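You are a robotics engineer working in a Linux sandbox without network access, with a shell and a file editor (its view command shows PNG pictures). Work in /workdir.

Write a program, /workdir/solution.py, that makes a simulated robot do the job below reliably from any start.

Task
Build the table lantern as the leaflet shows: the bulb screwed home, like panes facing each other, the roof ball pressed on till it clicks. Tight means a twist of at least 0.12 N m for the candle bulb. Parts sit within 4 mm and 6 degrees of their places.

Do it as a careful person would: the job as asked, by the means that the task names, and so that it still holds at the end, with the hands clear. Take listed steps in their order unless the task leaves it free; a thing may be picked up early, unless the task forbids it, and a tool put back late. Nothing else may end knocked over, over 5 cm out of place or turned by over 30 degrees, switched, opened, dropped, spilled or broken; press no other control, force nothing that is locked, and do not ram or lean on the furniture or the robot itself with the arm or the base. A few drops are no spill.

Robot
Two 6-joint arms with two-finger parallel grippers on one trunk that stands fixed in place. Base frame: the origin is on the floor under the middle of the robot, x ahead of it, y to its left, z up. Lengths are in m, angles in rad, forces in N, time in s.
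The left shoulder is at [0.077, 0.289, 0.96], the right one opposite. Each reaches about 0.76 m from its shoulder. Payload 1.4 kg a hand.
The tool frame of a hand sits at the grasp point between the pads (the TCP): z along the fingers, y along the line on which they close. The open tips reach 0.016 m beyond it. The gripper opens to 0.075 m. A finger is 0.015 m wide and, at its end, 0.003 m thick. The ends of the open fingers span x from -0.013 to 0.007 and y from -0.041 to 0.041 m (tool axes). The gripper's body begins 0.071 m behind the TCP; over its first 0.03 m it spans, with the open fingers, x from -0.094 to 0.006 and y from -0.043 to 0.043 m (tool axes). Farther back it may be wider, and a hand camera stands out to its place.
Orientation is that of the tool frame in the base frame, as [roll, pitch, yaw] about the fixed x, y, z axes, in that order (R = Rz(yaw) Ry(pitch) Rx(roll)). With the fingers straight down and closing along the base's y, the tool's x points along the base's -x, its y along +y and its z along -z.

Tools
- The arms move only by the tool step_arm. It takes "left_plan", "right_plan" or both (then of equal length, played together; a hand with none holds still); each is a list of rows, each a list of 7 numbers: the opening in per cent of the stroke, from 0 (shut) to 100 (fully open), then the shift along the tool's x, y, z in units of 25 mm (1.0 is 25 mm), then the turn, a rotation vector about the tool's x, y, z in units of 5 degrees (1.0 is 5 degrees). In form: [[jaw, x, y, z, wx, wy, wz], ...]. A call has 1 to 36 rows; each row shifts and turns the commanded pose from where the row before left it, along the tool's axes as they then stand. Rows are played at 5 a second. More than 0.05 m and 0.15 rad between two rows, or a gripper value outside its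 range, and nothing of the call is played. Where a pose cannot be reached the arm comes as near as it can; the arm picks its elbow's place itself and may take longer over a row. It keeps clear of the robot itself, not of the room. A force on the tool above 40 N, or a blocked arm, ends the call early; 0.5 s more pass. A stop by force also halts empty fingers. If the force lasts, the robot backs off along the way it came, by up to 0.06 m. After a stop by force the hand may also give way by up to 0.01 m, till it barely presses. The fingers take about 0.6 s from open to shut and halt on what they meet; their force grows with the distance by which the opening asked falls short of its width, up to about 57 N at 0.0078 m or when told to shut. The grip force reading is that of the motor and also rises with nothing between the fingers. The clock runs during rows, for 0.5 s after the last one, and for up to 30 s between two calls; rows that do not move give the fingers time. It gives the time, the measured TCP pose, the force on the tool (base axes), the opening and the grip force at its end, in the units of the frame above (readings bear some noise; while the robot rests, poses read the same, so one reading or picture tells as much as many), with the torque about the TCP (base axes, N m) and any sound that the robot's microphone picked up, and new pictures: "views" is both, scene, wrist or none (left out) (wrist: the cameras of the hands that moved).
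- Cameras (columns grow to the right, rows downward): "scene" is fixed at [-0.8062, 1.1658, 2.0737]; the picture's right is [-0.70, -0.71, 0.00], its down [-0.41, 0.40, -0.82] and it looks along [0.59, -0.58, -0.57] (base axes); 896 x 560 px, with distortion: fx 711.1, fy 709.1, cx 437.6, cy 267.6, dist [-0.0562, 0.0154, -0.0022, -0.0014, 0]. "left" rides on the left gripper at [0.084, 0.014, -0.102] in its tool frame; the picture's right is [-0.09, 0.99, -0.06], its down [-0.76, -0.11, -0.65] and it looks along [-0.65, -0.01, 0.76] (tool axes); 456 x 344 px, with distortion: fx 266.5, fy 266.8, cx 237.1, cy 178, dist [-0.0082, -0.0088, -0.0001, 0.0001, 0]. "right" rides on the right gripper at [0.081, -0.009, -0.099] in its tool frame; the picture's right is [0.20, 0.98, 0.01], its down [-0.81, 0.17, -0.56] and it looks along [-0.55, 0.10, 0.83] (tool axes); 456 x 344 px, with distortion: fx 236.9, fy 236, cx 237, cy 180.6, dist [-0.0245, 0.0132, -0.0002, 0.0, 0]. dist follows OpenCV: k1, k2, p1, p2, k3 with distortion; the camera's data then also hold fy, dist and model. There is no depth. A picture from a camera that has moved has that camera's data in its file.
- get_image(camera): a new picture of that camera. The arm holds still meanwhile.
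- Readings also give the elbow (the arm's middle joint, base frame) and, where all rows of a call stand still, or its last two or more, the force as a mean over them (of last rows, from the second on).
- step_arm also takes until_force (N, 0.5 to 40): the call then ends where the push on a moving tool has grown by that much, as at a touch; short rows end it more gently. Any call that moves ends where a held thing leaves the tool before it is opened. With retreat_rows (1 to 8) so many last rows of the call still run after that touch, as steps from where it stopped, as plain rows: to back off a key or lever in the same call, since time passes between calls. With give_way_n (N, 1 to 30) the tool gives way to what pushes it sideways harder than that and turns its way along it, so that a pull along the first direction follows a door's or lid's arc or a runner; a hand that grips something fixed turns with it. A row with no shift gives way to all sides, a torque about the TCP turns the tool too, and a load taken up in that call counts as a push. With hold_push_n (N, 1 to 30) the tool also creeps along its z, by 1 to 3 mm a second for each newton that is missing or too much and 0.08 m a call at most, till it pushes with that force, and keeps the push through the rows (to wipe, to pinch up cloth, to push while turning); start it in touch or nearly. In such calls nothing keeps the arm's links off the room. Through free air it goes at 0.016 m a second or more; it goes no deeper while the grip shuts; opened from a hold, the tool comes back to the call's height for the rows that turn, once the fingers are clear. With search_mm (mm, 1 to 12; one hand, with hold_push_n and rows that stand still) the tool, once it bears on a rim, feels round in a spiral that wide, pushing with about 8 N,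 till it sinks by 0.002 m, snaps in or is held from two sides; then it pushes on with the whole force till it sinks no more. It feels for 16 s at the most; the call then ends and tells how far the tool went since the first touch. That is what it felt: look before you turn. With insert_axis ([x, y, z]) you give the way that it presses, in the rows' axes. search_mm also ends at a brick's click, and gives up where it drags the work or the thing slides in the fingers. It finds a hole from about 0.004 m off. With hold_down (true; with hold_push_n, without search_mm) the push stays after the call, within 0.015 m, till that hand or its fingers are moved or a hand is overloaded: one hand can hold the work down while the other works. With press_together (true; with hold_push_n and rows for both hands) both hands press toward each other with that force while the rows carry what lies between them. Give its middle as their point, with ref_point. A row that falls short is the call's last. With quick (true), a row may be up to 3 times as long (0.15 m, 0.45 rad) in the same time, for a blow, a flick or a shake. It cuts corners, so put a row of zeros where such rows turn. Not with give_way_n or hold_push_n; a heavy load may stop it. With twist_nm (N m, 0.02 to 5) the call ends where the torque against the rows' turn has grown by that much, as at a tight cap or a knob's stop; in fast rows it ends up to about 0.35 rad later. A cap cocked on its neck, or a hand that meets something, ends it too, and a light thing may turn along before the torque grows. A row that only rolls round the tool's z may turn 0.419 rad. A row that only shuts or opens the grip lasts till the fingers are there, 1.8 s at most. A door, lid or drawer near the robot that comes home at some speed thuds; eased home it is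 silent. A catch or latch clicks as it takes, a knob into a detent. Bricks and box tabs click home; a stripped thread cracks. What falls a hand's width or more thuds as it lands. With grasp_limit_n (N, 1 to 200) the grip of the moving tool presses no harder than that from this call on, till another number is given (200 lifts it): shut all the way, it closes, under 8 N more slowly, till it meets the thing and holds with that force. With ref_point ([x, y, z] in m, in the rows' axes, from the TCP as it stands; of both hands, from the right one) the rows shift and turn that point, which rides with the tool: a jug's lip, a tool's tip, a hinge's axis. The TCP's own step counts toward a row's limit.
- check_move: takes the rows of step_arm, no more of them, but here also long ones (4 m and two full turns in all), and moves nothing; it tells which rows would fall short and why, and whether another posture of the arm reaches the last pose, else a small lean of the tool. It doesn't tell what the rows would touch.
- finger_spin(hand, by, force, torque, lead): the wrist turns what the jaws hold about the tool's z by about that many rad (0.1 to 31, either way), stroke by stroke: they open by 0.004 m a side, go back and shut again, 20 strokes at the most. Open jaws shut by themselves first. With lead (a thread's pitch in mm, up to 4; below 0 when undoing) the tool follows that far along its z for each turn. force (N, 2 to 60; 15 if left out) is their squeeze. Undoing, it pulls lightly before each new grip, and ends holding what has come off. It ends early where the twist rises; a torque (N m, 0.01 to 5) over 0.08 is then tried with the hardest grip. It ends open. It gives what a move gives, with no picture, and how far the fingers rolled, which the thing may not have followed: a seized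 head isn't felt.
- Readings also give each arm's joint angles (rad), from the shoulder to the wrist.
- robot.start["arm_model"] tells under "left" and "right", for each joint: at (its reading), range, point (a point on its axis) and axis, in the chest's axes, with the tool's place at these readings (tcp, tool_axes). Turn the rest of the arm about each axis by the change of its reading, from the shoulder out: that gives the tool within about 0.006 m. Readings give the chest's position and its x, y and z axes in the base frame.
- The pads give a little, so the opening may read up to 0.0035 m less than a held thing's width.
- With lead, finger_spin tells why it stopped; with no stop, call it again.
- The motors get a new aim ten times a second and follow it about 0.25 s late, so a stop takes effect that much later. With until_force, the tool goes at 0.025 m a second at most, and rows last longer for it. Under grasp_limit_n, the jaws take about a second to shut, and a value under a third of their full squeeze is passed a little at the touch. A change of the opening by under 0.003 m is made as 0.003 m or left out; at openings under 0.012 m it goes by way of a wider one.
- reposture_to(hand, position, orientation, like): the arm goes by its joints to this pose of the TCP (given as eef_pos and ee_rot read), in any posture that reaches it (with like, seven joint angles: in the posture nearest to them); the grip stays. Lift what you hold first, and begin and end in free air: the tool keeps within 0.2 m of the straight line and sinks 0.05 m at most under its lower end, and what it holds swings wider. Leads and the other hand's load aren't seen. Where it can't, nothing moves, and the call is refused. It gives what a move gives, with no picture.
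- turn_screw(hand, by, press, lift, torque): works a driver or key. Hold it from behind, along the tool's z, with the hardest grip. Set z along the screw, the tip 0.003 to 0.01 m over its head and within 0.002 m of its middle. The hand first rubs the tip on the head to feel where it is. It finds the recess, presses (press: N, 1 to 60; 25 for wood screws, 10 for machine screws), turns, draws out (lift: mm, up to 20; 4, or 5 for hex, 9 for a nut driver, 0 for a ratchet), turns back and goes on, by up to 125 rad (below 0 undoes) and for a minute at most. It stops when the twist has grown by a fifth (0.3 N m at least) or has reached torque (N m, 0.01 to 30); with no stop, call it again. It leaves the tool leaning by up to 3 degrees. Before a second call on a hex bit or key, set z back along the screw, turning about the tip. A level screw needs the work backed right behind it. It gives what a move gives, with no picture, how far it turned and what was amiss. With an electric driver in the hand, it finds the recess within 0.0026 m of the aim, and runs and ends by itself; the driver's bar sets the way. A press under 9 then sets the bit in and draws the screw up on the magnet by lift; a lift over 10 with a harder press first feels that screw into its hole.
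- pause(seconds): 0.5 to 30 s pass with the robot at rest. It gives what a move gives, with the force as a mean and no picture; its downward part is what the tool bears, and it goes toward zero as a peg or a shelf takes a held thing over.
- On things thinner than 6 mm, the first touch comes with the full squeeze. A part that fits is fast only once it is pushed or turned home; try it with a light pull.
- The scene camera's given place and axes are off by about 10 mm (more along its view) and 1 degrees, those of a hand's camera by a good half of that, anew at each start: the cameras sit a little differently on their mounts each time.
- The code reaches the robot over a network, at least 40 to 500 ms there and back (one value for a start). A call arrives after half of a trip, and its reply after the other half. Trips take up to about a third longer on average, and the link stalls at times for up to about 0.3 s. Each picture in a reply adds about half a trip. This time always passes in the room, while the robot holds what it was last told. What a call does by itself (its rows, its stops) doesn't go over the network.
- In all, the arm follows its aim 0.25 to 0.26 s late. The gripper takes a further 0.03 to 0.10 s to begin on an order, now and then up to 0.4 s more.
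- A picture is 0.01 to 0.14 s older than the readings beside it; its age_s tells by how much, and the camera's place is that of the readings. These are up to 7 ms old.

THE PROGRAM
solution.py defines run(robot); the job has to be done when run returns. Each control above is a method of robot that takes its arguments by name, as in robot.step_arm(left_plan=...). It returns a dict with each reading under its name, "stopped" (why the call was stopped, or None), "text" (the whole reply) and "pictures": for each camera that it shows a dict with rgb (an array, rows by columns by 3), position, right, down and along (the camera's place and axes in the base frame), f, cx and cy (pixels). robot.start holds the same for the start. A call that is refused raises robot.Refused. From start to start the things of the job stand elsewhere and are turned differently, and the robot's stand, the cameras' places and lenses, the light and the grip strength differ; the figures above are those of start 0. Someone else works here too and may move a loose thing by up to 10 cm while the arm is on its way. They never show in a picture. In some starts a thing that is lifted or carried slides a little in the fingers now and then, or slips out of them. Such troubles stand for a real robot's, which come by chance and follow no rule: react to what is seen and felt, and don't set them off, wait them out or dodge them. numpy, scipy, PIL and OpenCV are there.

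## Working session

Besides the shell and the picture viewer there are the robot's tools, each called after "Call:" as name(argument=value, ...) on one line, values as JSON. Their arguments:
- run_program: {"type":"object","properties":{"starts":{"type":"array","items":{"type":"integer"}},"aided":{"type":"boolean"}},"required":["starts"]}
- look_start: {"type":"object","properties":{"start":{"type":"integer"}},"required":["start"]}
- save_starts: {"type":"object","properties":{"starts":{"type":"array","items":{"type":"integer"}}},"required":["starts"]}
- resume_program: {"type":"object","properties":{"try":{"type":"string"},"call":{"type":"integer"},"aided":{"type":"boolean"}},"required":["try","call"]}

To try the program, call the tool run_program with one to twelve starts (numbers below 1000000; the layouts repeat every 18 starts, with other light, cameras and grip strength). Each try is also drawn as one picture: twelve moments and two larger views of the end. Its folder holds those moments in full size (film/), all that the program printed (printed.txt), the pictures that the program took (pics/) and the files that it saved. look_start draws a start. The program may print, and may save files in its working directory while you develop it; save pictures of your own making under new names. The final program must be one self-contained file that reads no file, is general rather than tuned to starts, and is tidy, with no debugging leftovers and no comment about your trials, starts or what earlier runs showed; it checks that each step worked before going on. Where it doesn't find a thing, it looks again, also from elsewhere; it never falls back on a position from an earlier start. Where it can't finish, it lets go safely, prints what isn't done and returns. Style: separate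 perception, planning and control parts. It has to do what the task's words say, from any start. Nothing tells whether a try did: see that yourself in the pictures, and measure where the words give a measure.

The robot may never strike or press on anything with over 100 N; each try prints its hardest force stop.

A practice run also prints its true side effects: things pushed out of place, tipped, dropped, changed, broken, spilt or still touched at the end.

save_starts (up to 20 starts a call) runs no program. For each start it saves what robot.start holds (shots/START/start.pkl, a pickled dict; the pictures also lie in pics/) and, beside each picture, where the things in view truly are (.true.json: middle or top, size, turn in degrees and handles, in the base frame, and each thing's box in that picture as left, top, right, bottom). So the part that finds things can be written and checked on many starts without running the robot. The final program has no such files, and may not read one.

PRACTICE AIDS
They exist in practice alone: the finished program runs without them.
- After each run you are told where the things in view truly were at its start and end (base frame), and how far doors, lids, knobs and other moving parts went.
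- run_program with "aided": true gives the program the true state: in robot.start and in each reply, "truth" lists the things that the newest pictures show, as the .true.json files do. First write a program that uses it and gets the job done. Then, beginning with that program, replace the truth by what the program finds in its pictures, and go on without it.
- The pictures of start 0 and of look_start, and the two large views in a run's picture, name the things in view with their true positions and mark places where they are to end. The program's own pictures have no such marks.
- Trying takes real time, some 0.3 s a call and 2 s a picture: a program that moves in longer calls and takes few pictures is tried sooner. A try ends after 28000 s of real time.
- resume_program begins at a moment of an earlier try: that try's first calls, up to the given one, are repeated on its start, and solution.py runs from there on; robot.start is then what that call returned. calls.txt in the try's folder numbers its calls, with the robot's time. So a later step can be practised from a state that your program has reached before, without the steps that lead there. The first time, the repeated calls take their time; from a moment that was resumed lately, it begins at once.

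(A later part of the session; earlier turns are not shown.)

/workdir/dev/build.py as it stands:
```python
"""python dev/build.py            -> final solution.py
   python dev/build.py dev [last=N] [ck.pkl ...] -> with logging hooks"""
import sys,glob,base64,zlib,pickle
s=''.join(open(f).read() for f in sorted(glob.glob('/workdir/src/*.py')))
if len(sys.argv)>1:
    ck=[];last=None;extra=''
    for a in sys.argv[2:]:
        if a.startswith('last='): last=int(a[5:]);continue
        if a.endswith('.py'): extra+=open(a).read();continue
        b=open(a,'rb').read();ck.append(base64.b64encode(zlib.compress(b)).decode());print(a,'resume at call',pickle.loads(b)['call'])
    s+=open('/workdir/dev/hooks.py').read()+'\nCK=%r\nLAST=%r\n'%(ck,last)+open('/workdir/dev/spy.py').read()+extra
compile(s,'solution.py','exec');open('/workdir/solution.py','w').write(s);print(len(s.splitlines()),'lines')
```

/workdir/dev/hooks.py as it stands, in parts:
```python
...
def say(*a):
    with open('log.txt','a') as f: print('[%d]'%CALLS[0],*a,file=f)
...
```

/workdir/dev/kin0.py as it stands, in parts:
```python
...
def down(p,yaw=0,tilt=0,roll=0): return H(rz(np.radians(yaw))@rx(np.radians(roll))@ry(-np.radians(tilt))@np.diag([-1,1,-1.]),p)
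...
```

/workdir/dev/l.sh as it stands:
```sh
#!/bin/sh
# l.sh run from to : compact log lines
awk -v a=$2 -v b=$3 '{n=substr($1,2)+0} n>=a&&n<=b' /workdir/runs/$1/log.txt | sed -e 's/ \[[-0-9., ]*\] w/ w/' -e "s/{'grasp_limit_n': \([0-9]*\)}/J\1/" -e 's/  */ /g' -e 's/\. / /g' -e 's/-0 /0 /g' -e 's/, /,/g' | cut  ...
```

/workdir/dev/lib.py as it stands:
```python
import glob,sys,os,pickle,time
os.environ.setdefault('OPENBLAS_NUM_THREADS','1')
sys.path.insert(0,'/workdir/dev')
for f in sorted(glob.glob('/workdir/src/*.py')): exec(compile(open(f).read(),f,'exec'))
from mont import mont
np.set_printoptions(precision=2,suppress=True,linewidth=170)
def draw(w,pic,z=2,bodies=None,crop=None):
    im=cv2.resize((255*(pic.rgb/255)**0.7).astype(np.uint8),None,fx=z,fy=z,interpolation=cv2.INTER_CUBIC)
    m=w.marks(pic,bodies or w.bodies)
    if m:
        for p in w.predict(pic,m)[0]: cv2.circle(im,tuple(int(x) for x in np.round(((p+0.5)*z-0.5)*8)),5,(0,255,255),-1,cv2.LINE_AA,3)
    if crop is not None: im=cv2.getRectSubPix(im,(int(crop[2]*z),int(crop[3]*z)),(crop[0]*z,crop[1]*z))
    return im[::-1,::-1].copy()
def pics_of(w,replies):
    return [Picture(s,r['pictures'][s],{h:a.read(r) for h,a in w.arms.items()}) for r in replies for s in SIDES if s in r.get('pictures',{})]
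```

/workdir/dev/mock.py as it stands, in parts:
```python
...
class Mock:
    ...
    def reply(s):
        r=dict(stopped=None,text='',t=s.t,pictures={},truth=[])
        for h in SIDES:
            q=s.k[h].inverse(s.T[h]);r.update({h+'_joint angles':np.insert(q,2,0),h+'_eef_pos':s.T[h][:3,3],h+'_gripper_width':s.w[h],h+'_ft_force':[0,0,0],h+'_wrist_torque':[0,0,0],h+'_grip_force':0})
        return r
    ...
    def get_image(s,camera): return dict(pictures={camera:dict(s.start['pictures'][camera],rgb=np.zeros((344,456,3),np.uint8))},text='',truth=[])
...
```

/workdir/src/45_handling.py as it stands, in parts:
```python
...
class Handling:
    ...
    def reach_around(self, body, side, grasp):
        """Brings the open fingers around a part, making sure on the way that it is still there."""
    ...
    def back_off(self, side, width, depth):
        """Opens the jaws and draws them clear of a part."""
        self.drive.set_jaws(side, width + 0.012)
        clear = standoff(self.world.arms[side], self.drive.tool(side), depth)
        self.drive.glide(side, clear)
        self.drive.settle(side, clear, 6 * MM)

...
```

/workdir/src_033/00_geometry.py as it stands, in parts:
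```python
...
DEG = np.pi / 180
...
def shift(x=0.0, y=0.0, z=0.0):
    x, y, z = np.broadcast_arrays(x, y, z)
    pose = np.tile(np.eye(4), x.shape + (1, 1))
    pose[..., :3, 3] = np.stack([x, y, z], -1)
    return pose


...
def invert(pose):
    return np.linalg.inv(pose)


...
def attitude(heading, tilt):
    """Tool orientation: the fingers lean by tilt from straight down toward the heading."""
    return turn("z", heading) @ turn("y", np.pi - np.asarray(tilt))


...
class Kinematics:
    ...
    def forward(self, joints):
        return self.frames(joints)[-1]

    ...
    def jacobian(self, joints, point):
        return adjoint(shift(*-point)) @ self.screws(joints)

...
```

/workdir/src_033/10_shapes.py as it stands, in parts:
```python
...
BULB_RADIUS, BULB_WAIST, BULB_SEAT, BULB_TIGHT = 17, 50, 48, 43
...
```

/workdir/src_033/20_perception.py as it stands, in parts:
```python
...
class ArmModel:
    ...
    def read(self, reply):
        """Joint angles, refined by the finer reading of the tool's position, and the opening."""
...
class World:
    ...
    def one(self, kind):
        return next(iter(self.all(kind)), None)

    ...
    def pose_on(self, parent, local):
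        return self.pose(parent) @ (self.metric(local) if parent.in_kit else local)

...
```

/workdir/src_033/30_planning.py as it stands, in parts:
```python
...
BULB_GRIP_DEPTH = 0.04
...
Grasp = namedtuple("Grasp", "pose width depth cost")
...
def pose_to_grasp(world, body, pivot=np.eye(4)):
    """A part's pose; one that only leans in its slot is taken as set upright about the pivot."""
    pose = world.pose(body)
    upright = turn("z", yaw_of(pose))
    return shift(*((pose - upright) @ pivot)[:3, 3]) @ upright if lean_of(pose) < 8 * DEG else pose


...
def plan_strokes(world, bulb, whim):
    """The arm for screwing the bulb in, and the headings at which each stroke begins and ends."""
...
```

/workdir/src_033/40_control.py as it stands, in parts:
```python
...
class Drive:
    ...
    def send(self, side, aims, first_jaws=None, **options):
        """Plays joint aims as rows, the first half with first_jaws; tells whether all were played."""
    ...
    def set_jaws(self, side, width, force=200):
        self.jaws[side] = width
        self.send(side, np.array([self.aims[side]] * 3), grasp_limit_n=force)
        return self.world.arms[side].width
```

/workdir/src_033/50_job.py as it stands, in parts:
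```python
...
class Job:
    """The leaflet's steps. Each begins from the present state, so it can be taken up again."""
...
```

```bash
cd /workdir; W=150 dev/l.sh 033_start78 24 33; python - <<'EOF'
import pickle
f=open('/workdir/runs/033_start83/rec.pkl','rb');R=[]
while True:
    try: R.append(pickle.load(f))
    except EOFError: break
for t in R[-1][1]['truth'][:14]: print({k:v for k,v in t.items() if k not in('box','boxes','handles')})
EOF
```

```text
[24]  r 28 t74 [ 335 -401.1 1036.4] [3.3,-0.4,1.5] w4.1 0.0
[24] choose frame 0.63 -> 0 [ 0 0 740 0 0 0.]
[24] choose plinth 0.89 -> 42.9 [545.2 78.8 738.7 0 0 10.9]
[24] choose frame 0.91 0.50 0.33 0.52 0.34 0.34 0.27 0.36 -> 260.4 [342 82.2 736.9 0 0.1 17.2]
[24] choose roof 0.89 -> 214.0 [ 310.7 -157.7 739.3 0 0.1 4 ]
[24] choose post rack 0.80 0.63 0.65 0.22 -> 409.5 [397.9 207.4 739.8 0 0.1 8 ]
[24] choose pane rack 0.50 0.61 0.38 -> 323.5 [ 512.4 -152.9 739.5 0 0.1 7.9]
[24] choose ball 0.50 0.41 0.37 0.43 0.50 0.71 0.62 0.49 0.62 0.45 0.33 0.41 0.54 0.47 0.53 0.67 0.59 0.55 0.41 -> 16.2 [608.8 -59 745 -73.6 60.9 79.8
[24] scale 1.028 [ 0.02 -1.07 -0.81 1.78 -1.51 1.99] [-0.16 -0.76 -0.59 2.55 1.02 -1.39] ['green','green','amber','amber']
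[24] STEP 1 setting the plinth within reach cpu 34
[24] REACH frame right cost 1.3 [ 55.7 0 20.1 -107.3 107.3 33.8] tilt 35 w 28.8
[25]  r 26 t110 [ 466.2 -139.7 946.7] [-4.2,-1.5,-2.0] w4.1 0.0
[26]  r 26 t116 [403.5 87 790.8] [-0.3,0.3,1.4] w46.9 0.0
[27] look r scen 0.82/367 frame 0.55/230 d[-33.2 -12.8 0 0 0 0.4]
[27] SETBACK the frame is no longer where it was
[27] REACH frame right cost 1.3 [ 55.8 0 20.1 -107.3 107.3 33.8] tilt 35 w 28.8
[28]  r 16 t121 [373.5 64.8 785.9] [2.5,3.3,-1.2] w46.9 0.1
[29] look r scen 0.75/331 frame 0.90/223 d[-33.7 -1 0 0 0 -0.2]
[29] SETBACK the frame is no longer where it was
[30]  r 33 t129 [ 417.8 -11 1180.5] [3.2,2.2,2.8] w3.7 0.0
[31]  r 32 t136 [ 345.5 -398.3 1034.4] [3.6,-0.5,2.3] w3.7 0.0
[31] REACH frame right cost 1.3 [ 55.7 0 20.1 -107.3 107.3 33.8] tilt 35 w 28.8
[32]  r 27 t144 [ 405.3 -102.5 914.7] [-1.0,-1.5,1.9] w3.7 0.1
[33]  r 27 t150 [342.3 53.4 789.9] [-3.7,-2.3,1.6] w46.6 0.1
{'name': 'lantern plinth', 'centre': [0.396, -0.114, 0.777], 'size': [0.14, 0.14, 0.057], 'yaw': 164.0, 'tilt': 0, 'foot_top_z': [0.748, 0.805]}
{'name': 'grooved post', 'centre': [0.335, -0.148, 0.831], 'size': [0.019, 0.019, 0.138], 'yaw': 164.0, 'tilt': 0, 'foot_top_z': [0.762, 0.9]}
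{'name': 'grooved post', 'centre': [0.457, -0.081, 0.831], 'size': [0.019, 0.019, 0.138], 'yaw': -16.0, 'tilt': 0, 'foot_top_z': [0.762, 0.9]}
{'name': 'grooved post', 'centre': [0.362, -0.053, 0.831], 'size': [0.019, 0.019, 0.138], 'yaw': 74.0, 'tilt': 0, 'foot_top_z': [0.762, 0.9]}
{'name': 'grooved post', 'centre': [0.43, -0.176, 0.831], 'size': [0.019, 0.019, 0.138], 'yaw': -106.0, 'tilt': 0, 'foot_top_z': [0.762, 0.9]}
{'name': 'lantern pane', 'centre': [0.349, -0.1, 0.834], 'size': [0.088, 0.003, 0.11], 'yaw': 74.0, 'tilt': 0, 'foot_top_z': [0.779, 0.889]}
{'name': 'lantern pane', 'centre': [0.443, -0.127, 0.834], 'size': [0.088, 0.003, 0.11], 'yaw': -106.0, 'tilt': 0, 'foot_top_z': [0.779, 0.889]}
{'name': 'lantern pane', 'centre': [0.41, -0.067, 0.834], 'size': [0.088, 0.003, 0.11], 'yaw': -16.0, 'tilt': 0, 'foot_top_z': [0.779, 0.889]}
{'name': 'lantern pane', 'centre': [0.382, -0.162, 0.834], 'size': [0.088, 0.003, 0.11], 'yaw': 164.0, 'tilt': 0, 'foot_top_z': [0.779, 0.889]}
{'name': 'top frame', 'centre': [0.396, -0.114, 0.896], 'size': [0.129, 0.129, 0.012], 'yaw': 164.0, 'tilt': 0, 'foot_top_z': [0.89, 0.902]}
{'name': 'copper roof', 'centre': [0.397, -0.115, 0.925], 'size': [0.116, 0.116, 0.059], 'yaw': 164.0, 'tilt': 0, 'foot_top_z': [0.895, 0.954]}
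{'name': 'candle bulb', 'centre': [0.396, -0.114, 0.83], 'size': [0.033, 0.033, 0.083], 'yaw': -167.0, 'tilt': 0, 'foot_top_z': [0.788, 0.872]}
{'name': 'roof ball', 'centre': [0.397, -0.115, 0.96], 'size': [0.019, 0.019, 0.027], 'yaw': 138.0, 'tilt': 0, 'foot_top_z': [0.947, 0.973]}
{'name': 'black neck sleeve', 'centre': [0.491, -0.473, 0.755], 'size': [0.022, 0.021, 0.013], 'yaw': -139.0, 'tilt': 0, 'foot_top_z': [0.748, 0.761]}
```

```bash
cd /workdir/dev; cat > verify.py <<'EOF'
"""python verify.py 033 : true end state of aided runs against the tolerances"""
import pickle,glob,sys,re,numpy as np
def recs(d):
    f=open(d+'/rec.pkl','rb')
    while True:
        try: c,r,w=pickle.load(f);yield c,r
        except EOFError: return
if __name__=='__main__':
  for d in sorted(glob.glob(f'/workdir/runs/{sys.argv[1]}_*'),key=lambda d:int(d.split('start')[1])):
    last={}
    for c,r in recs(d):
        T=[t for t in r.get('truth') or [] if 'centre' in t];P=[t for t in T if t['name']=='lantern plinth']
        if not P: continue
        p=P[0];a=np.radians(p['yaw']);R=np.array([[np.cos(a),np.sin(a)],[-np.sin(a),np.cos(a)]]);k=p['size'][0]/0.148
        for t in T:
            xy=R@(np.array(t['centre'])-p['centre'])[:2]*1e3
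            if t is p or abs(xy).max()>70 or t['name'].split()[-1] not in('post','pane','frame','roof','bulb','ball'): continue
            cell=tuple(np.round(xy/52/k).astype(int));last[t['name'].split()[-1],cell]=(c,np.linalg.norm(xy-np.array(cell)*52*k),(t['centre'][2]-p['centre'][2])*1e3/k,t['tilt'],abs((t['yaw']-p['yaw']+45)%90-45))
    out=[]
    for n,m in dict(post=2,pane=1,frame=0,roof=0,bulb=0,ball=0).items():
        v=np.array([x for (nm,cell),x in last.items() if nm==n and abs(np.array(cell)).sum()==m])
        out.append('%s n%d xy%.1f z%.0f-%.0f t%d%s'%(n,len(v),v[:,1].max(),v[:,2].min(),v[:,2].max(),v[:,3].max(),'' if n[0]=='b' else ' y%d'%v[:,4].max()) if len(v) else n+' NONE')
    tq=[abs(float(re.findall(r'\[([^\]]*)\] w',l)[0].split(',')[2])) for l in open(d+'/log.txt') if 'twist_nm' in l and 'torque' in l.split('!!',1)[-1] and '!!' in l]
    print(d[-2:],' | '.join(out),tq)
EOF
python verify.py 033; grep -h twist_nm ../runs/033_start72/log.txt | tail -4 | cut -c1-330
python - <<'EOF'
from verify import *
for c,r in recs('/workdir/runs/033_start76'):
    if c==388: print([t for t in r['truth'] if 'leaflet' in t['name']],list(r['pictures']),list(r['pictures']['left']))
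EOF
ls ../runs/033_start76/pics | head -4
```

```text
72 post n4 xy1.7 z57-57 t0 y1 | pane n4 xy1.7 z60-60 t0 y1 | frame n1 xy1.0 z125-125 t0 y1 | roof n1 xy2.2 z155-155 t0 y1 | bulb n1 xy0.0 z56-56 t0 | ball n1 xy2.2 z193-193 t0 [0.01, 0.02]
73 post n4 xy1.4 z57-57 t0 y0 | pane n4 xy1.5 z60-60 t0 y0 | frame n1 xy1.0 z125-125 t0 y0 | roof n1 xy2.2 z156-156 t0 y0 | bulb n1 xy0.0 z56-56 t0 | ball n1 xy2.2 z192-192 t0 [0.01, 0.01]
74 post n4 xy0.3 z57-57 t0 y0 | pane n4 xy0.9 z60-60 t0 y0 | frame n1 xy0.0 z125-125 t0 y1 | roof n1 xy0.0 z155-155 t0 y1 | bulb n1 xy0.0 z56-56 t0 | ball n1 xy0.0 z192-192 t0 [0.03, 0.11]
75 post n4 xy1.1 z58-58 t0 y1 | pane n4 xy0.9 z61-61 t0 y1 | frame n1 xy1.4 z126-126 t0 y0 | roof n1 xy1.4 z156-156 t0 y0 | bulb n1 xy0.0 z57-57 t0 | ball n1 xy1.4 z194-194 t0 [0.07, 0.08]
76 post n4 xy1.2 z56-56 t0 y1 | pane n4 xy1.5 z60-60 t1 y1 | frame n1 xy1.0 z125-125 t0 y0 | roof n1 xy2.2 z156-156 t0 y0 | bulb n1 xy0.0 z55-55 t0 | ball n1 xy2.2 z192-192 t0 [0.05, 0.07]
77 post n4 xy0.6 z57-57 t0 y1 | pane n4 xy1.0 z60-60 t0 y1 | frame n1 xy0.0 z125-125 t0 y0 | roof n1 xy0.0 z156-156 t0 y1 | bulb n1 xy0.0 z56-56 t0 | ball n1 xy0.0 z193-193 t0 [0.04, 0.04]
78 post n4 xy0.9 z56-56 t0 y0 | pane n4 xy0.4 z60-60 t0 y1 | frame n1 xy0.0 z126-126 t0 y0 | roof n1 xy1.4 z156-156 t0 y0 | bulb n1 xy0.0 z55-55 t0 | ball n1 xy1.4 z193-193 t0 [0.03, 0.09]
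79 post n4 xy1.6 z57-57 t0 y0 | pane n4 xy1.9 z60-60 t0 y1 | frame n1 xy1.0 z126-126 t0 y0 | roof n1 xy1.0 z156-156 t0 y0 | bulb n1 xy0.0 z56-56 t0 | ball n1 xy1.0 z193-193 t0 [0.16, 0.06]
80 post n4 xy0.7 z57-57 t0 y0 | pane n4 xy1.7 z60-60 t0 y1 | frame n1 xy0.0 z125-125 t0 y0 | roof n1 xy1.0 z156-156 t0 y0 | bulb n1 xy0.0 z56-56 t0 | ball n1 xy1.0 z193-193 t0 [0.05, 0.05]
81 post n4 xy1.3 z57-57 t0 y1 | pane n4 xy1.6 z60-60 t0 y0 | frame n1 xy1.0 z125-125 t0 y0 | roof n1 xy1.4 z156-156 t0 y0 | bulb n1 xy0.0 z56-56 t0 | ball n1 xy1.4 z193-193 t0 [0.03, 0.04]
82 post n4 xy1.3 z57-57 t0 y0 | pane n4 xy1.0 z60-60 t0 y1 | frame n1 xy1.0 z125-125 t0 y0 | roof n1 xy1.0 z156-156 t0 y0 | bulb n1 xy0.0 z56-56 t0 | ball n1 xy1.0 z194-194 t0 [0.09, 0.04]
83 post n4 xy1.2 z57-57 t0 y0 | pane n4 xy0.8 z60-60 t0 y0 | frame n1 xy0.0 z126-126 t0 y0 | roof n1 xy1.4 z156-156 t0 y0 | bulb n1 xy0.0 z56-56 t0 | ball n1 xy1.4 z193-193 t0 [0.06, 0.01]
[150]    . l 33 {'twist_nm': 0.2} t429 [317.8  18.9 830. ] [2.7, -4.1, 0.0] [0.18, 0.14, 0.05] w32.2 13.6
[157]    . l 33 {'twist_nm': 0.2} t453 [317.5  17.6 831.2] [2.6, -2.6, 0.5] [-0.07, 0.02, 0.07] w32.2 13.5
[164]    . l 33 {'twist_nm': 0.2} t472 [319.3  17.  829.2] [0.5, -0.7, -0.6] [-0.03, 0.06, 0.01] w31.9 13.9 !!stopped in row 12 (left hand): the torque grew by the amount asked; the commanded pose is now the measured one
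[170]    . l 33 {'twist_nm': 0.2} t483 [323.1  17.4 829.3] [2.4, -1.9, 1.0] [0.01, 0.02, -0.02] w31.9 11.0 !!stopped in row 5 (left hand): the torque grew by the amount asked; the commanded pose is now the measured one
[{'name': 'leaflet', 'centre': [0.764, 0.019, 0.87], 'size': [0.42, 0.193, 0.265], 'yaw': -81.0, 'tilt': 0, 'foot_top_z': [0.737, 1.003]}] ['left'] ['position', 'right', 'down', 'along', 'f', 'cx', 'cy', 'fy', 'dist', 'model', 'age_s']
000_left.json
000_left.png
000_right.json
000_right.png
```

```bash
cd /workdir/dev; sed -n 1,14p show.py | cut -c1-200; grep -n "def load\|def recs\|def pics\|imread\|Image.open" *.py | cut -c1-190 | head; ls ../runs/033_start76/pics | sed -n 5,12p
```

```text
"""python dev/show.py run cols scale call[r|b][:cx,cy,w]...  (world after the picture; b = before; r = raw)"""
from lib import *
from PIL import Image
exec(open('/workdir/dev/hooks.py').read())
class Rec(list): pass
def records(run):
    R=Rec();R.dir=f'/workdir/runs/{run}' if os.path.exists(f'/workdir/runs/{run}') else glob.glob(f'/workdir/runs/{run}*')[0]
    with open(R.dir+'/rec.pkl','rb') as f:
        while True:
            try: R.append(pickle.load(f))
            except Exception: break
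    F=sorted((f for f in glob.glob(R.dir+'/pics/*.png') if not os.path.basename(f).startswith('000_')),key=lambda f:int(os.path.basename(f).split('_')[0]))
    R.files=[None]+F[-(len(R)-1):];return R
def at(R,call):
hooks.py:21:def load_world(start,d):
hooks_old.py:14:def load_world(start,d):
lib.py:14:def pics_of(w,replies):
mont.py:6:        im=Image.open(f).convert('RGB') if isinstance(f,str) else Image.fromarray(f)
show.py:17:    return w,Picture(s,dict(R[i][1]['pictures'][s],rgb=np.array(Image.open(R.files[i]).convert('RGB'))),w.readings),R[i][1]
verify.py:3:def recs(d):
000_scene.json
000_scene.png
005_left.json
005_left.png
008_left.json
008_left.png
011_left.json
011_left.png
```

```bash
cd /workdir/dev; cat > leaf.py <<'EOF'
import sys;a=sys.argv[1:];sys.argv=sys.argv[:1]
import pickle,glob,os,numpy as np,cv2
from verify import recs
tiles=[]
for d in [d for n in a for d in sorted(glob.glob(f'/workdir/runs/{n}_*'))]:
    R=list(recs(d))[1:]
    F=sorted((f for f in glob.glob(d+'/pics/*.png') if not os.path.basename(f).startswith('000_')),key=lambda f:int(os.path.basename(f).split('_')[0]))[-len(R):]
    pl=next(t for c,r in R for t in r['truth'] if t['name']=='lantern plinth')
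    L=min((t for c,r in R for t in r['truth'] if t['name']=='leaflet'),key=lambda t:np.linalg.norm(np.subtract(t['centre'],pl['centre'])))
    y=np.radians(L['yaw']);u=np.array([np.cos(y),np.sin(y),0]);n=np.array([-np.sin(y),np.cos(y),0]);v=n*L['size'][1]+[0,0,L['size'][2]]
    C=np.array([L['centre']+sx*u*L['size'][0]/2+sy*v/2 for sx,sy in((-1,1),(1,1),(1,-.45),(-1,-.45))]);best=(0,)
    for (c,r),f in zip(R,F):
        p=next(iter(r['pictures'].values()));q=(C-p['position'])@np.array([p['right'],p['down'],p['along']]).T
        if q[:,2].min()<.05: continue
        px=q[:,:2]/q[:,2:]*p['f']+[p['cx'],p['cy']];H=cv2.getPerspectiveTransform(np.float32(px),np.float32([[0,0],[420,0],[420,235],[0,235]]))
        m=np.ones((344,456),np.uint8);cv2.fillConvexPoly(m,np.int32([[130,0],[370,0],[260,200],[220,200]]),0)
        s=cv2.warpPerspective(m,H,(420,235)).mean()**8*cv2.contourArea(np.float32(px))
        if s>best[0]: best=s,f,H
    t=cv2.warpPerspective(cv2.imread(best[1]),best[2],(420,235),flags=cv2.INTER_CUBIC);t=np.uint8(np.clip(t*(225/max(np.percentile(t,85),1)),0,255));cv2.putText(t,d[-2:],(380,20),0,.7,(0,0,255),2);tiles.append(t)
cv2.imwrite('a.png',np.vstack([np.hstack(tiles[i:i+4]) for i in range(0,len(tiles),4)]))
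EOF
python leaf.py 032 033
```

```text
Traceback (most recent call last):
  File "/workdir/dev/leaf.py", line 9, in <module>
    L=min((t for c,r in R for t in r['truth'] if t['name']=='leaflet'),key=lambda t:np.linalg.norm(np.subtract(t['centre'],pl['centre'])))
ValueError: min() iterable argument is empty
```

View /workdir/dev/a.png

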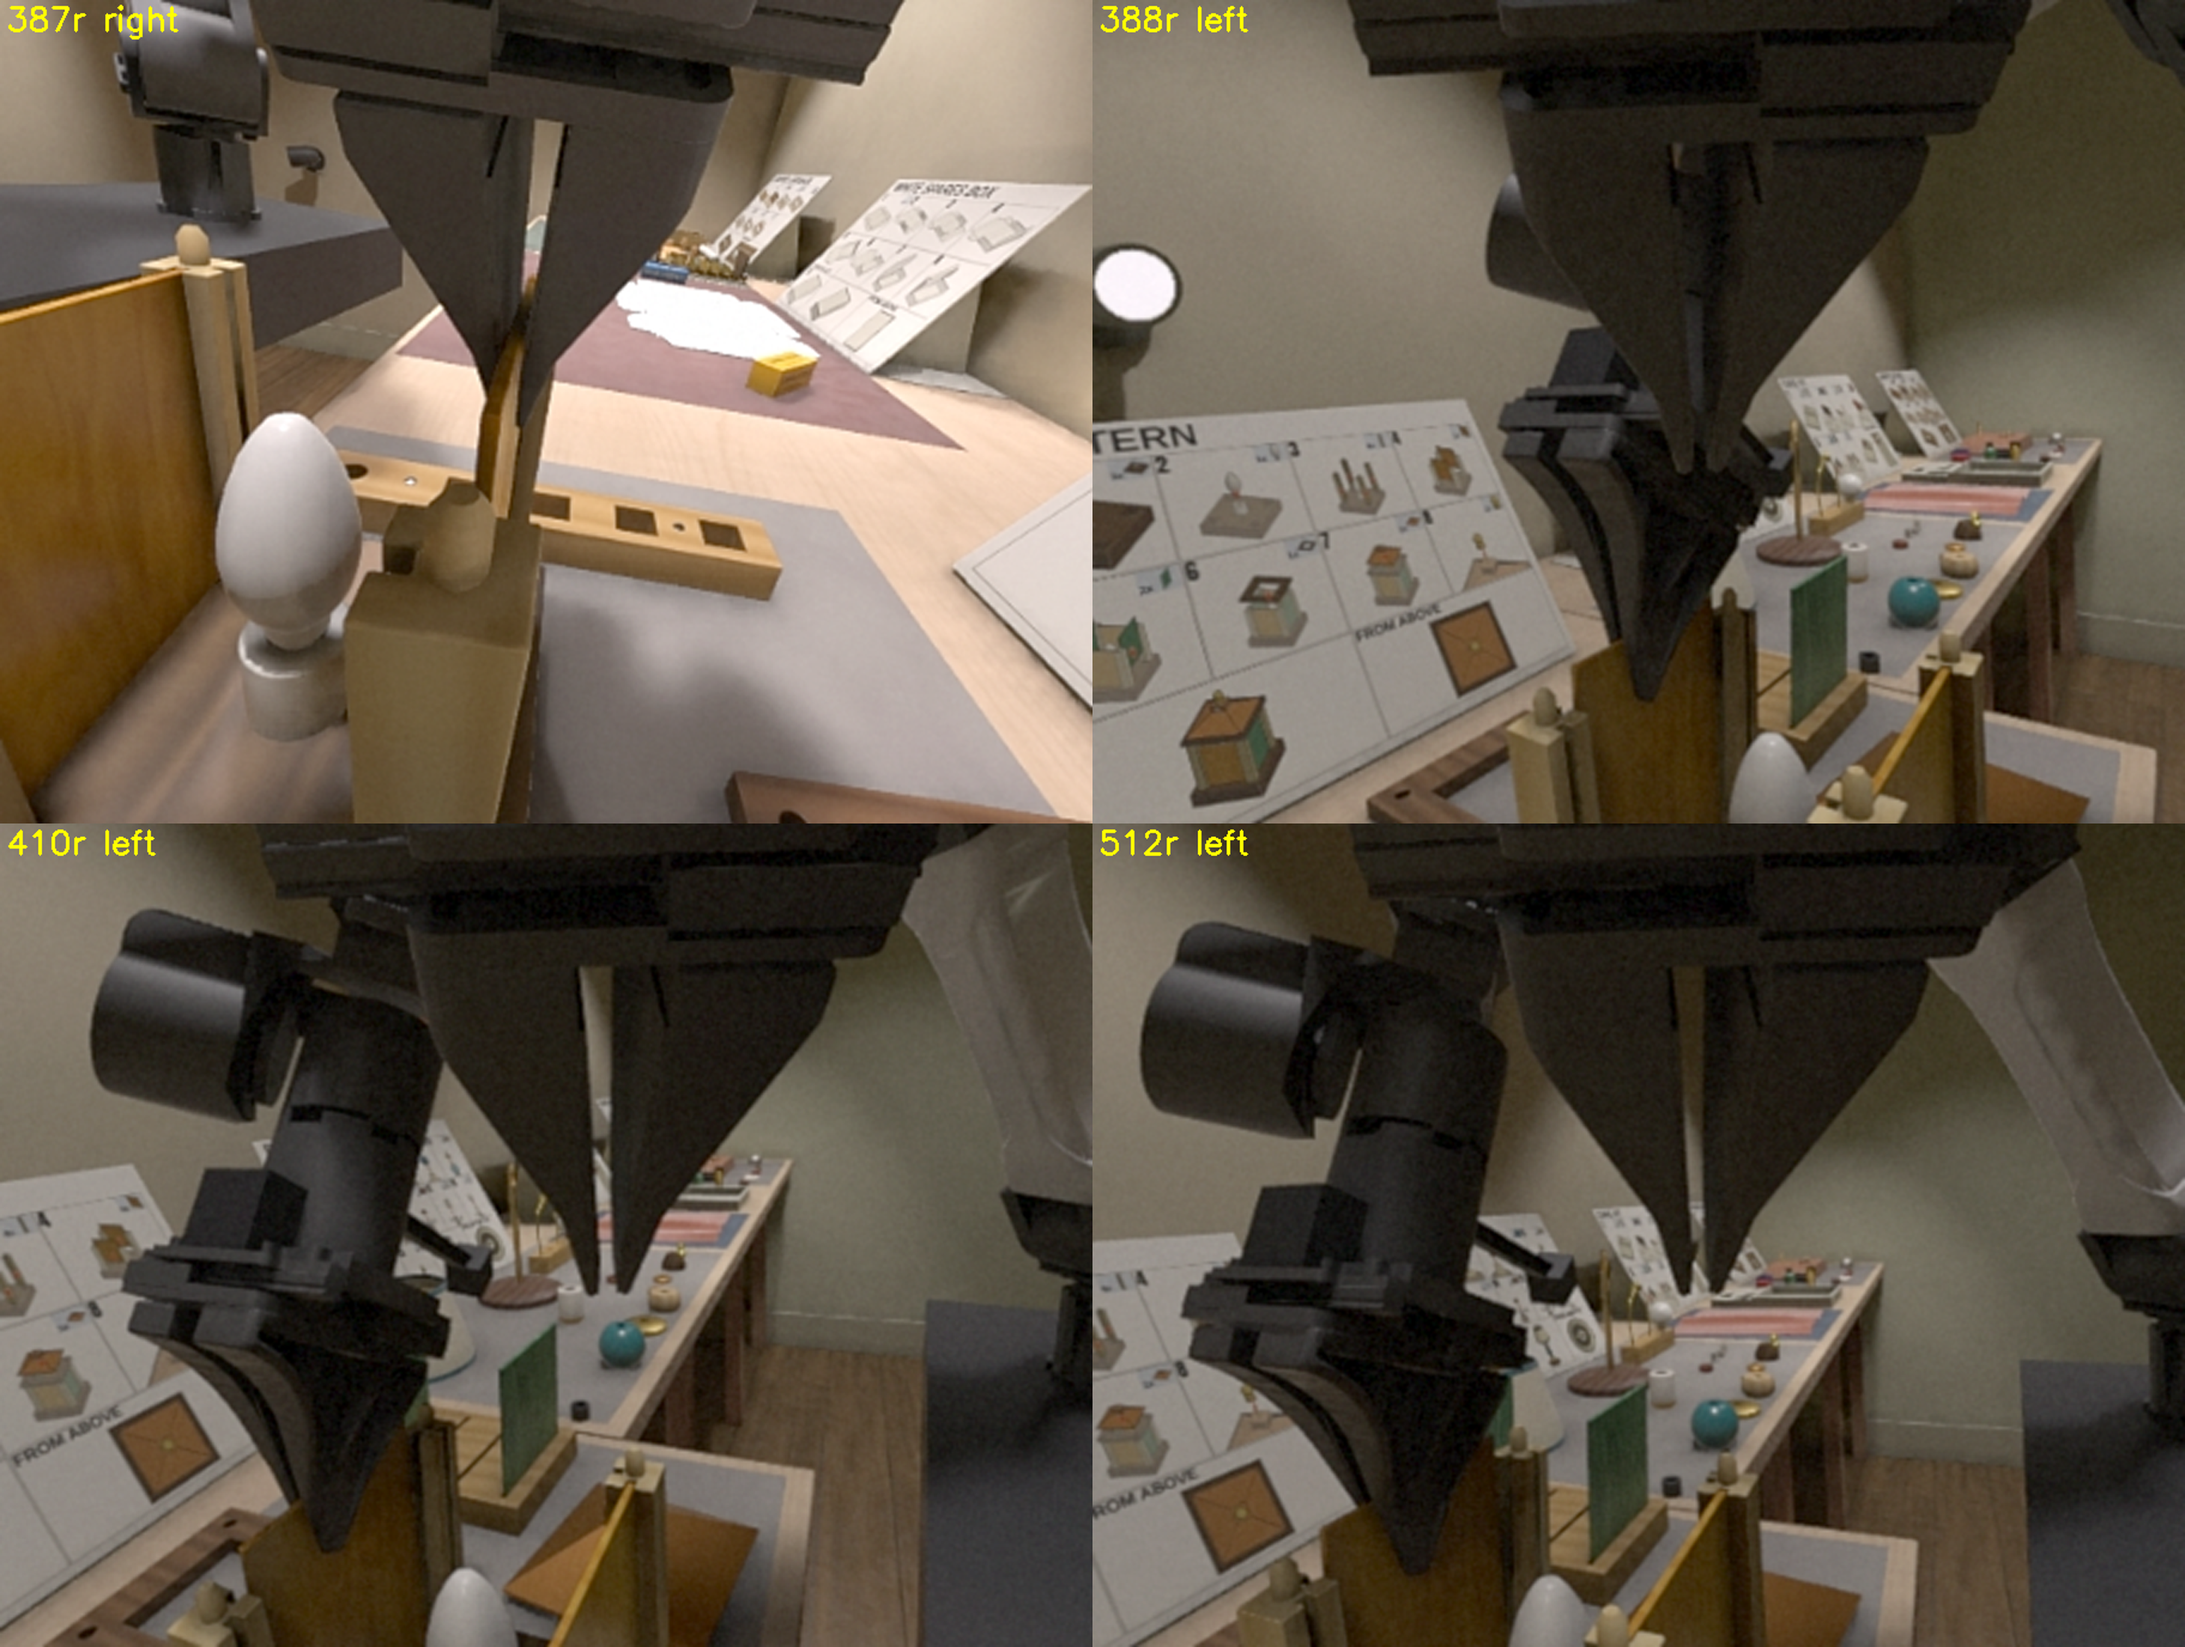

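```bash
cd /workdir/dev; python - <<'EOF'
s=open('leaf.py').read()
s=s.replace("pl['centre'])))\n","pl['centre'])),default=None)\n    if L is None: print('no leaflet',d);continue\n")
s=s.replace("cv2.imwrite('a.png'","tiles+=[0*tiles[0]]*(-len(tiles)%4)\ncv2.imwrite('leaf.png'")
open('leaf.py','w').write(s)
EOF
python leaf.py 032 033 && ls -la leaf.png
```

```text
no leaflet /workdir/runs/032_start63
-rw-r--r-- 1 agent agent 2977565 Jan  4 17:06 leaf.png
```

View /workdir/dev/leaf.png

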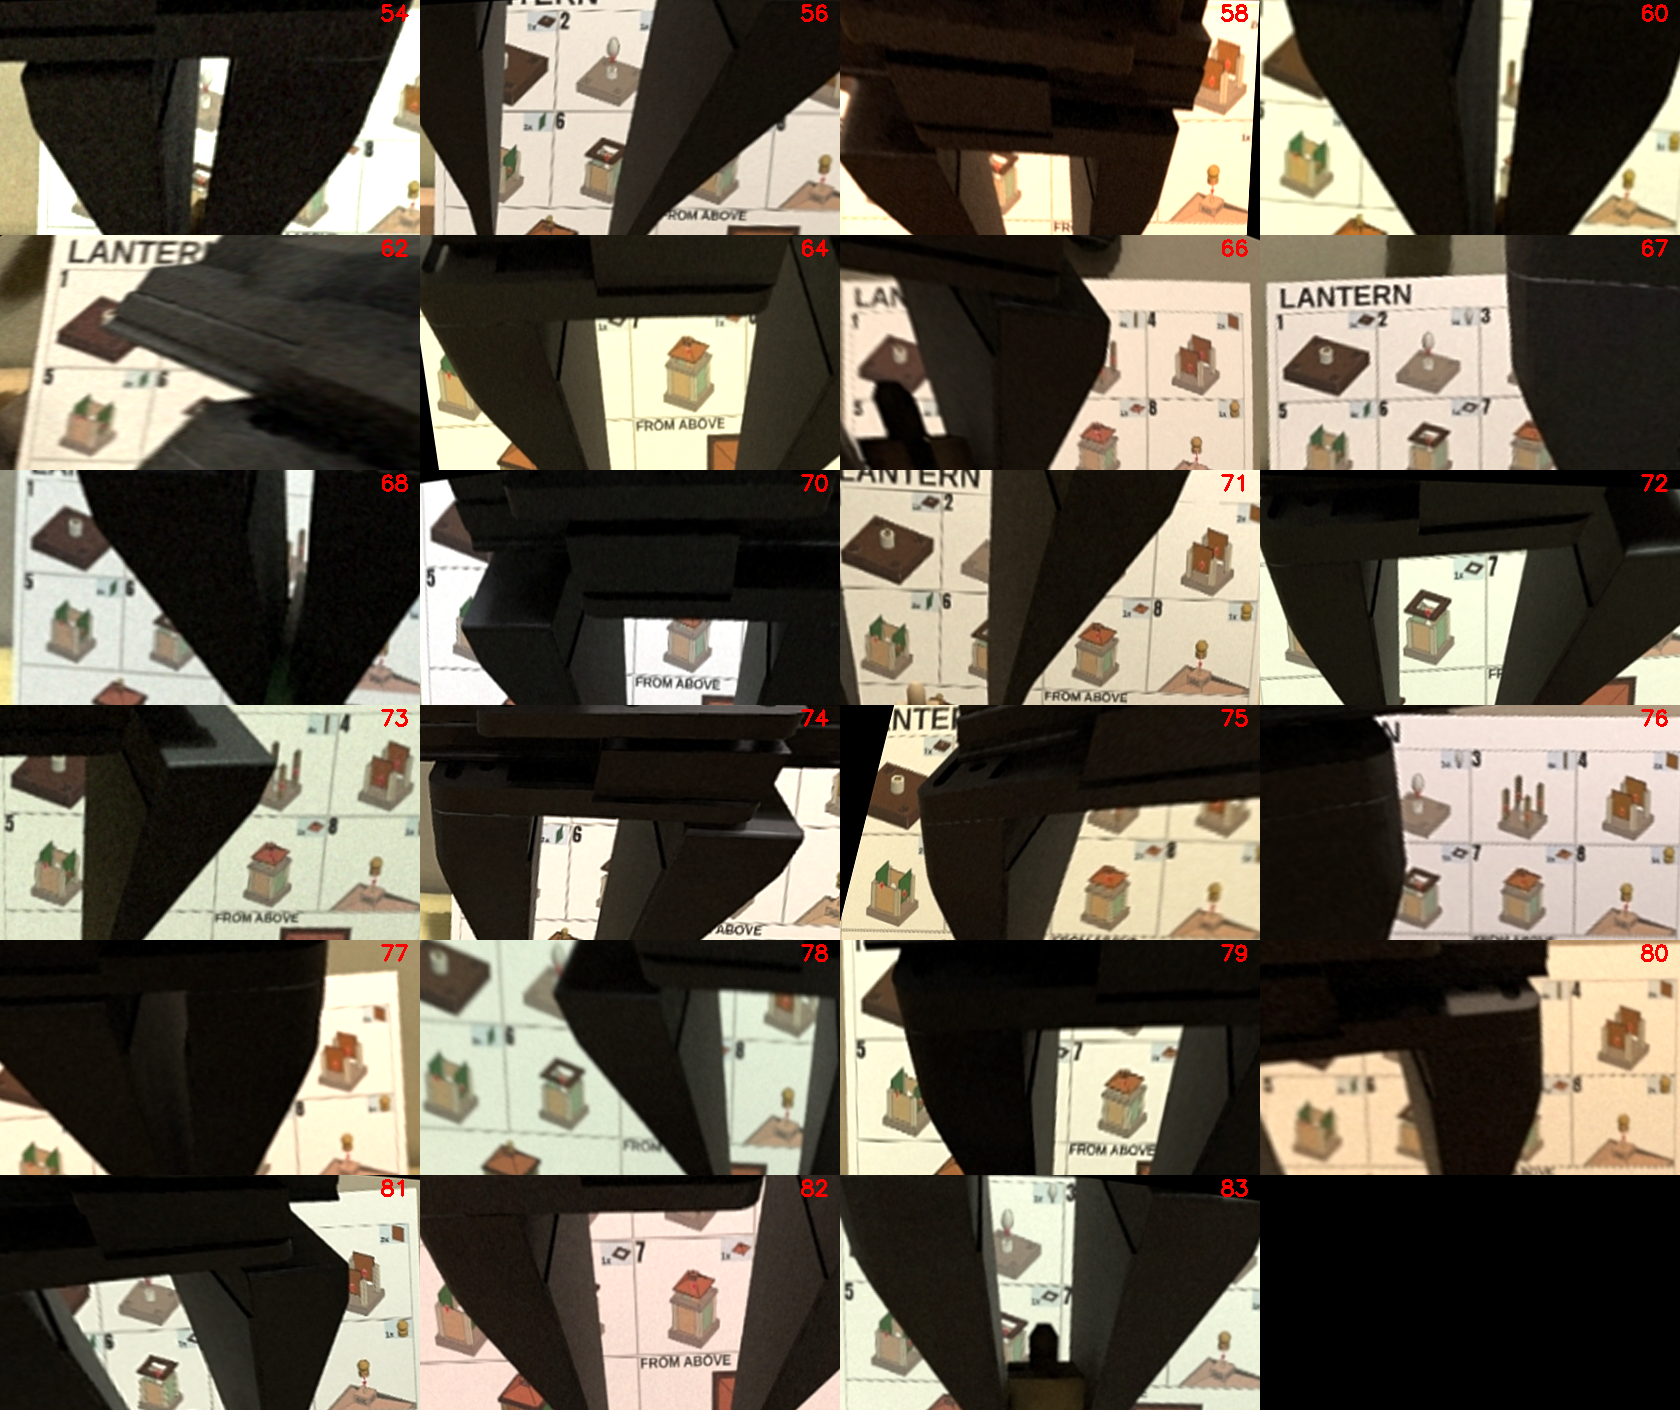

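```bash
cd /workdir; cat > dev/x_twist.py <<'EOF'

def probe(self):
    w,d,h=self.world,self.drive,self.handling;b=w.one('bulb');side,(f,l)=plan_strokes(w,b,0)
    at=lambda a:shift(*w.pose_on(b.parent,shift(z=BULB_TIGHT+BULB_WAIST+1))[:3,3])@attitude(a,0)
    g=Grasp(invert(pose_to_grasp(w,b))@at((f+l)/2),2*BULB_RADIUS*w.scale,BULB_GRIP_DEPTH,0);h.reach_around(b,side,g)
    k=w.arms[side].kinematics;j=w.arms[side].joints;sg=-np.sign(k.jacobian(j,k.forward(j)[:3,3])[5,5])
    def yaw():
        T={t['name']:t.get('yaw') for t in self.robot.get_image(camera=side)['truth']};return T.get('candle bulb'),T.get('lantern plinth')
    def go(n,step,tag):
        out=[]
        for i in range(n):
            a=d.aims[side]+np.r_[0,0,0,0,0,sg*step*DEG];d.send(side,np.array([a]*4));out.append('%.2f%s'%(d.reply[side+'_wrist_torque'][2],'' if 'free' in tag else '/%s/%s'%yaw()))
        say('PROBE',tag,*out)
    go(4,-1,'free back');go(4,1,'free on');d.set_jaws(side,0,20);go(10,0.35,'on');go(22,-0.5,'back');h.back_off(side,g.width,g.depth)
Job.fit_post=probe
EOF
python dev/build.py dev last=4 runs/033_start72/ck3.pkl dev/x_twist.py
```

```text
runs/033_start72/ck3.pkl resume at call 176
2760 lines
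```

Call:
resume_program(try="033_start72", call=176, aided=true)

```text
start 72: the program ran to its end; ended at 574 s after 81 calls; force stops 0; side effects: none; picture: runs/037_start72/film.png
truly, at the start (base frame, m): lantern plinth middle [0.515, 0.046, 0.767], turned -87.0 degrees; grooved post middle [0.29, 0.185, 0.814], turned -82.0 degrees; grooved post middle [0.335, 0.191, 0.814], turned 8.0 degrees; grooved post middle [0.381, 0.198, 0.814], turned -172.0 degrees; grooved post middle [0.426, 0.205, 0.814], turned -82.0 degrees; lantern pane middle [0.414, -0.176, 0.799], turned -82.0 degrees; lantern pane middle [0.459, -0.169, 0.799], turned -82.0 degrees; lantern pane middle [0.499, -0.163, 0.799], turned -82.0 degrees; lantern pane middle [0.533, -0.158, 0.799], turned -82.0 degrees; top frame middle [0.337, -0.049, 0.745], turned -75.0 degrees; copper roof middle [0.332, -0.208, 0.768], turned -73.0 degrees; candle bulb middle [0.23, 0.176, 0.788], turned 98.0 degrees; roof ball middle [0.544, -0.073, 0.748], turned -45.0 degrees; black neck sleeve middle [0.447, -0.311, 0.746], turned -115.0 degrees; glazed ball middle [0.481, -0.382, 0.761], turned -35.0 degrees; brass foot cup middle [0.466, -0.509, 0.745], turned -66.0 degrees
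truly, at the end (base frame, m): lantern plinth middle [0.323, 0.027, 0.767], turned -85.0 degrees; grooved post middle [0.29, 0.185, 0.814], turned -82.0 degrees; grooved post middle [0.335, 0.191, 0.814], turned 8.0 degrees; grooved post middle [0.381, 0.198, 0.814], turned -172.0 degrees; grooved post middle [0.426, 0.205, 0.814], turned -82.0 degrees; lantern pane middle [0.414, -0.176, 0.799], turned -82.0 degrees; lantern pane middle [0.459, -0.169, 0.799], turned -82.0 degrees; lantern pane middle [0.499, -0.163, 0.799], turned -82.0 degrees; lantern pane middle [0.533, -0.158, 0.799], turned -82.0 degrees; top frame middle [0.502, 0.057, 0.745], turned -84.0 degrees; copper roof middle [0.332, -0.208, 0.768], turned -73.0 degrees; candle bulb middle [0.323, 0.027, 0.821], turned 62.0 degrees; roof ball middle [0.544, -0.073, 0.748], turned -45.0 degrees; glazed ball middle [0.481, -0.382, 0.761], turned -35.0 degrees; black neck sleeve middle [0.447, -0.311, 0.746], turned -115.0 degrees; brass foot cup middle [0.466, -0.509, 0.745], turned -66.0 degrees
truly, parts that move: white spares box lid flap turns from 90 (shut) to 0 (open) degrees: 0 at the start, 0 to 0 on the way, 0 at the end
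The lantern is built.
```

```bash
cd /workdir; grep PROBE runs/037_start72/log.txt; awk 'length>120{print FILENAME": "FNR": "length}' src/*.py; python -m pyflakes --version 2>&1 | head -1
```

```text
[184] PROBE free back 0.01 -0.03 -0.02 -0.03
[188] PROBE free on -0.02 0.05 0.03 0.04
[209] PROBE on 0.16/58.0/-85.0 0.08/58.0/-85.0 0.22/58.0/-85.0 0.16/58.0/-85.0 0.24/58.0/-85.0 0.33/58.0/-85.0 0.31/58.0/-85.0 0.36/58.0/-85.0 0.41/57.0/-85.0 0.37/57.0/-85.0
[253] PROBE back 0.37/57.0/-85.0 0.25/57.0/-85.0 0.22/57.0/-85.0 0.14/57.0/-85.0 0.03/58.0/-85.0 -0.01/58.0/-85.0 -0.08/58.0/-85.0 -0.11/58.0/-85.0 -0.18/58.0/-85.0 -0.19/58.0/-85.0 -0.24/58.0/-85.0 -0.27/58.0/-85.0 -0.25/59.0/-85.0 -0.26/59.0/-85.0 -0.26/59.0/-85.0 -0.31/60.0/-85.0 -0.29/60.0/-85.0 -0.26/61.0/-85.0 -0.30/61.0/-85.0 -0.26/62.0/-85.0 -0.26/62.0/-85.0 -0.26/62.0/-85.0
python3.13: No module named pyflakes
```

```bash
cd /workdir
python dev/build.py dev
```

```text
2745 lines
```

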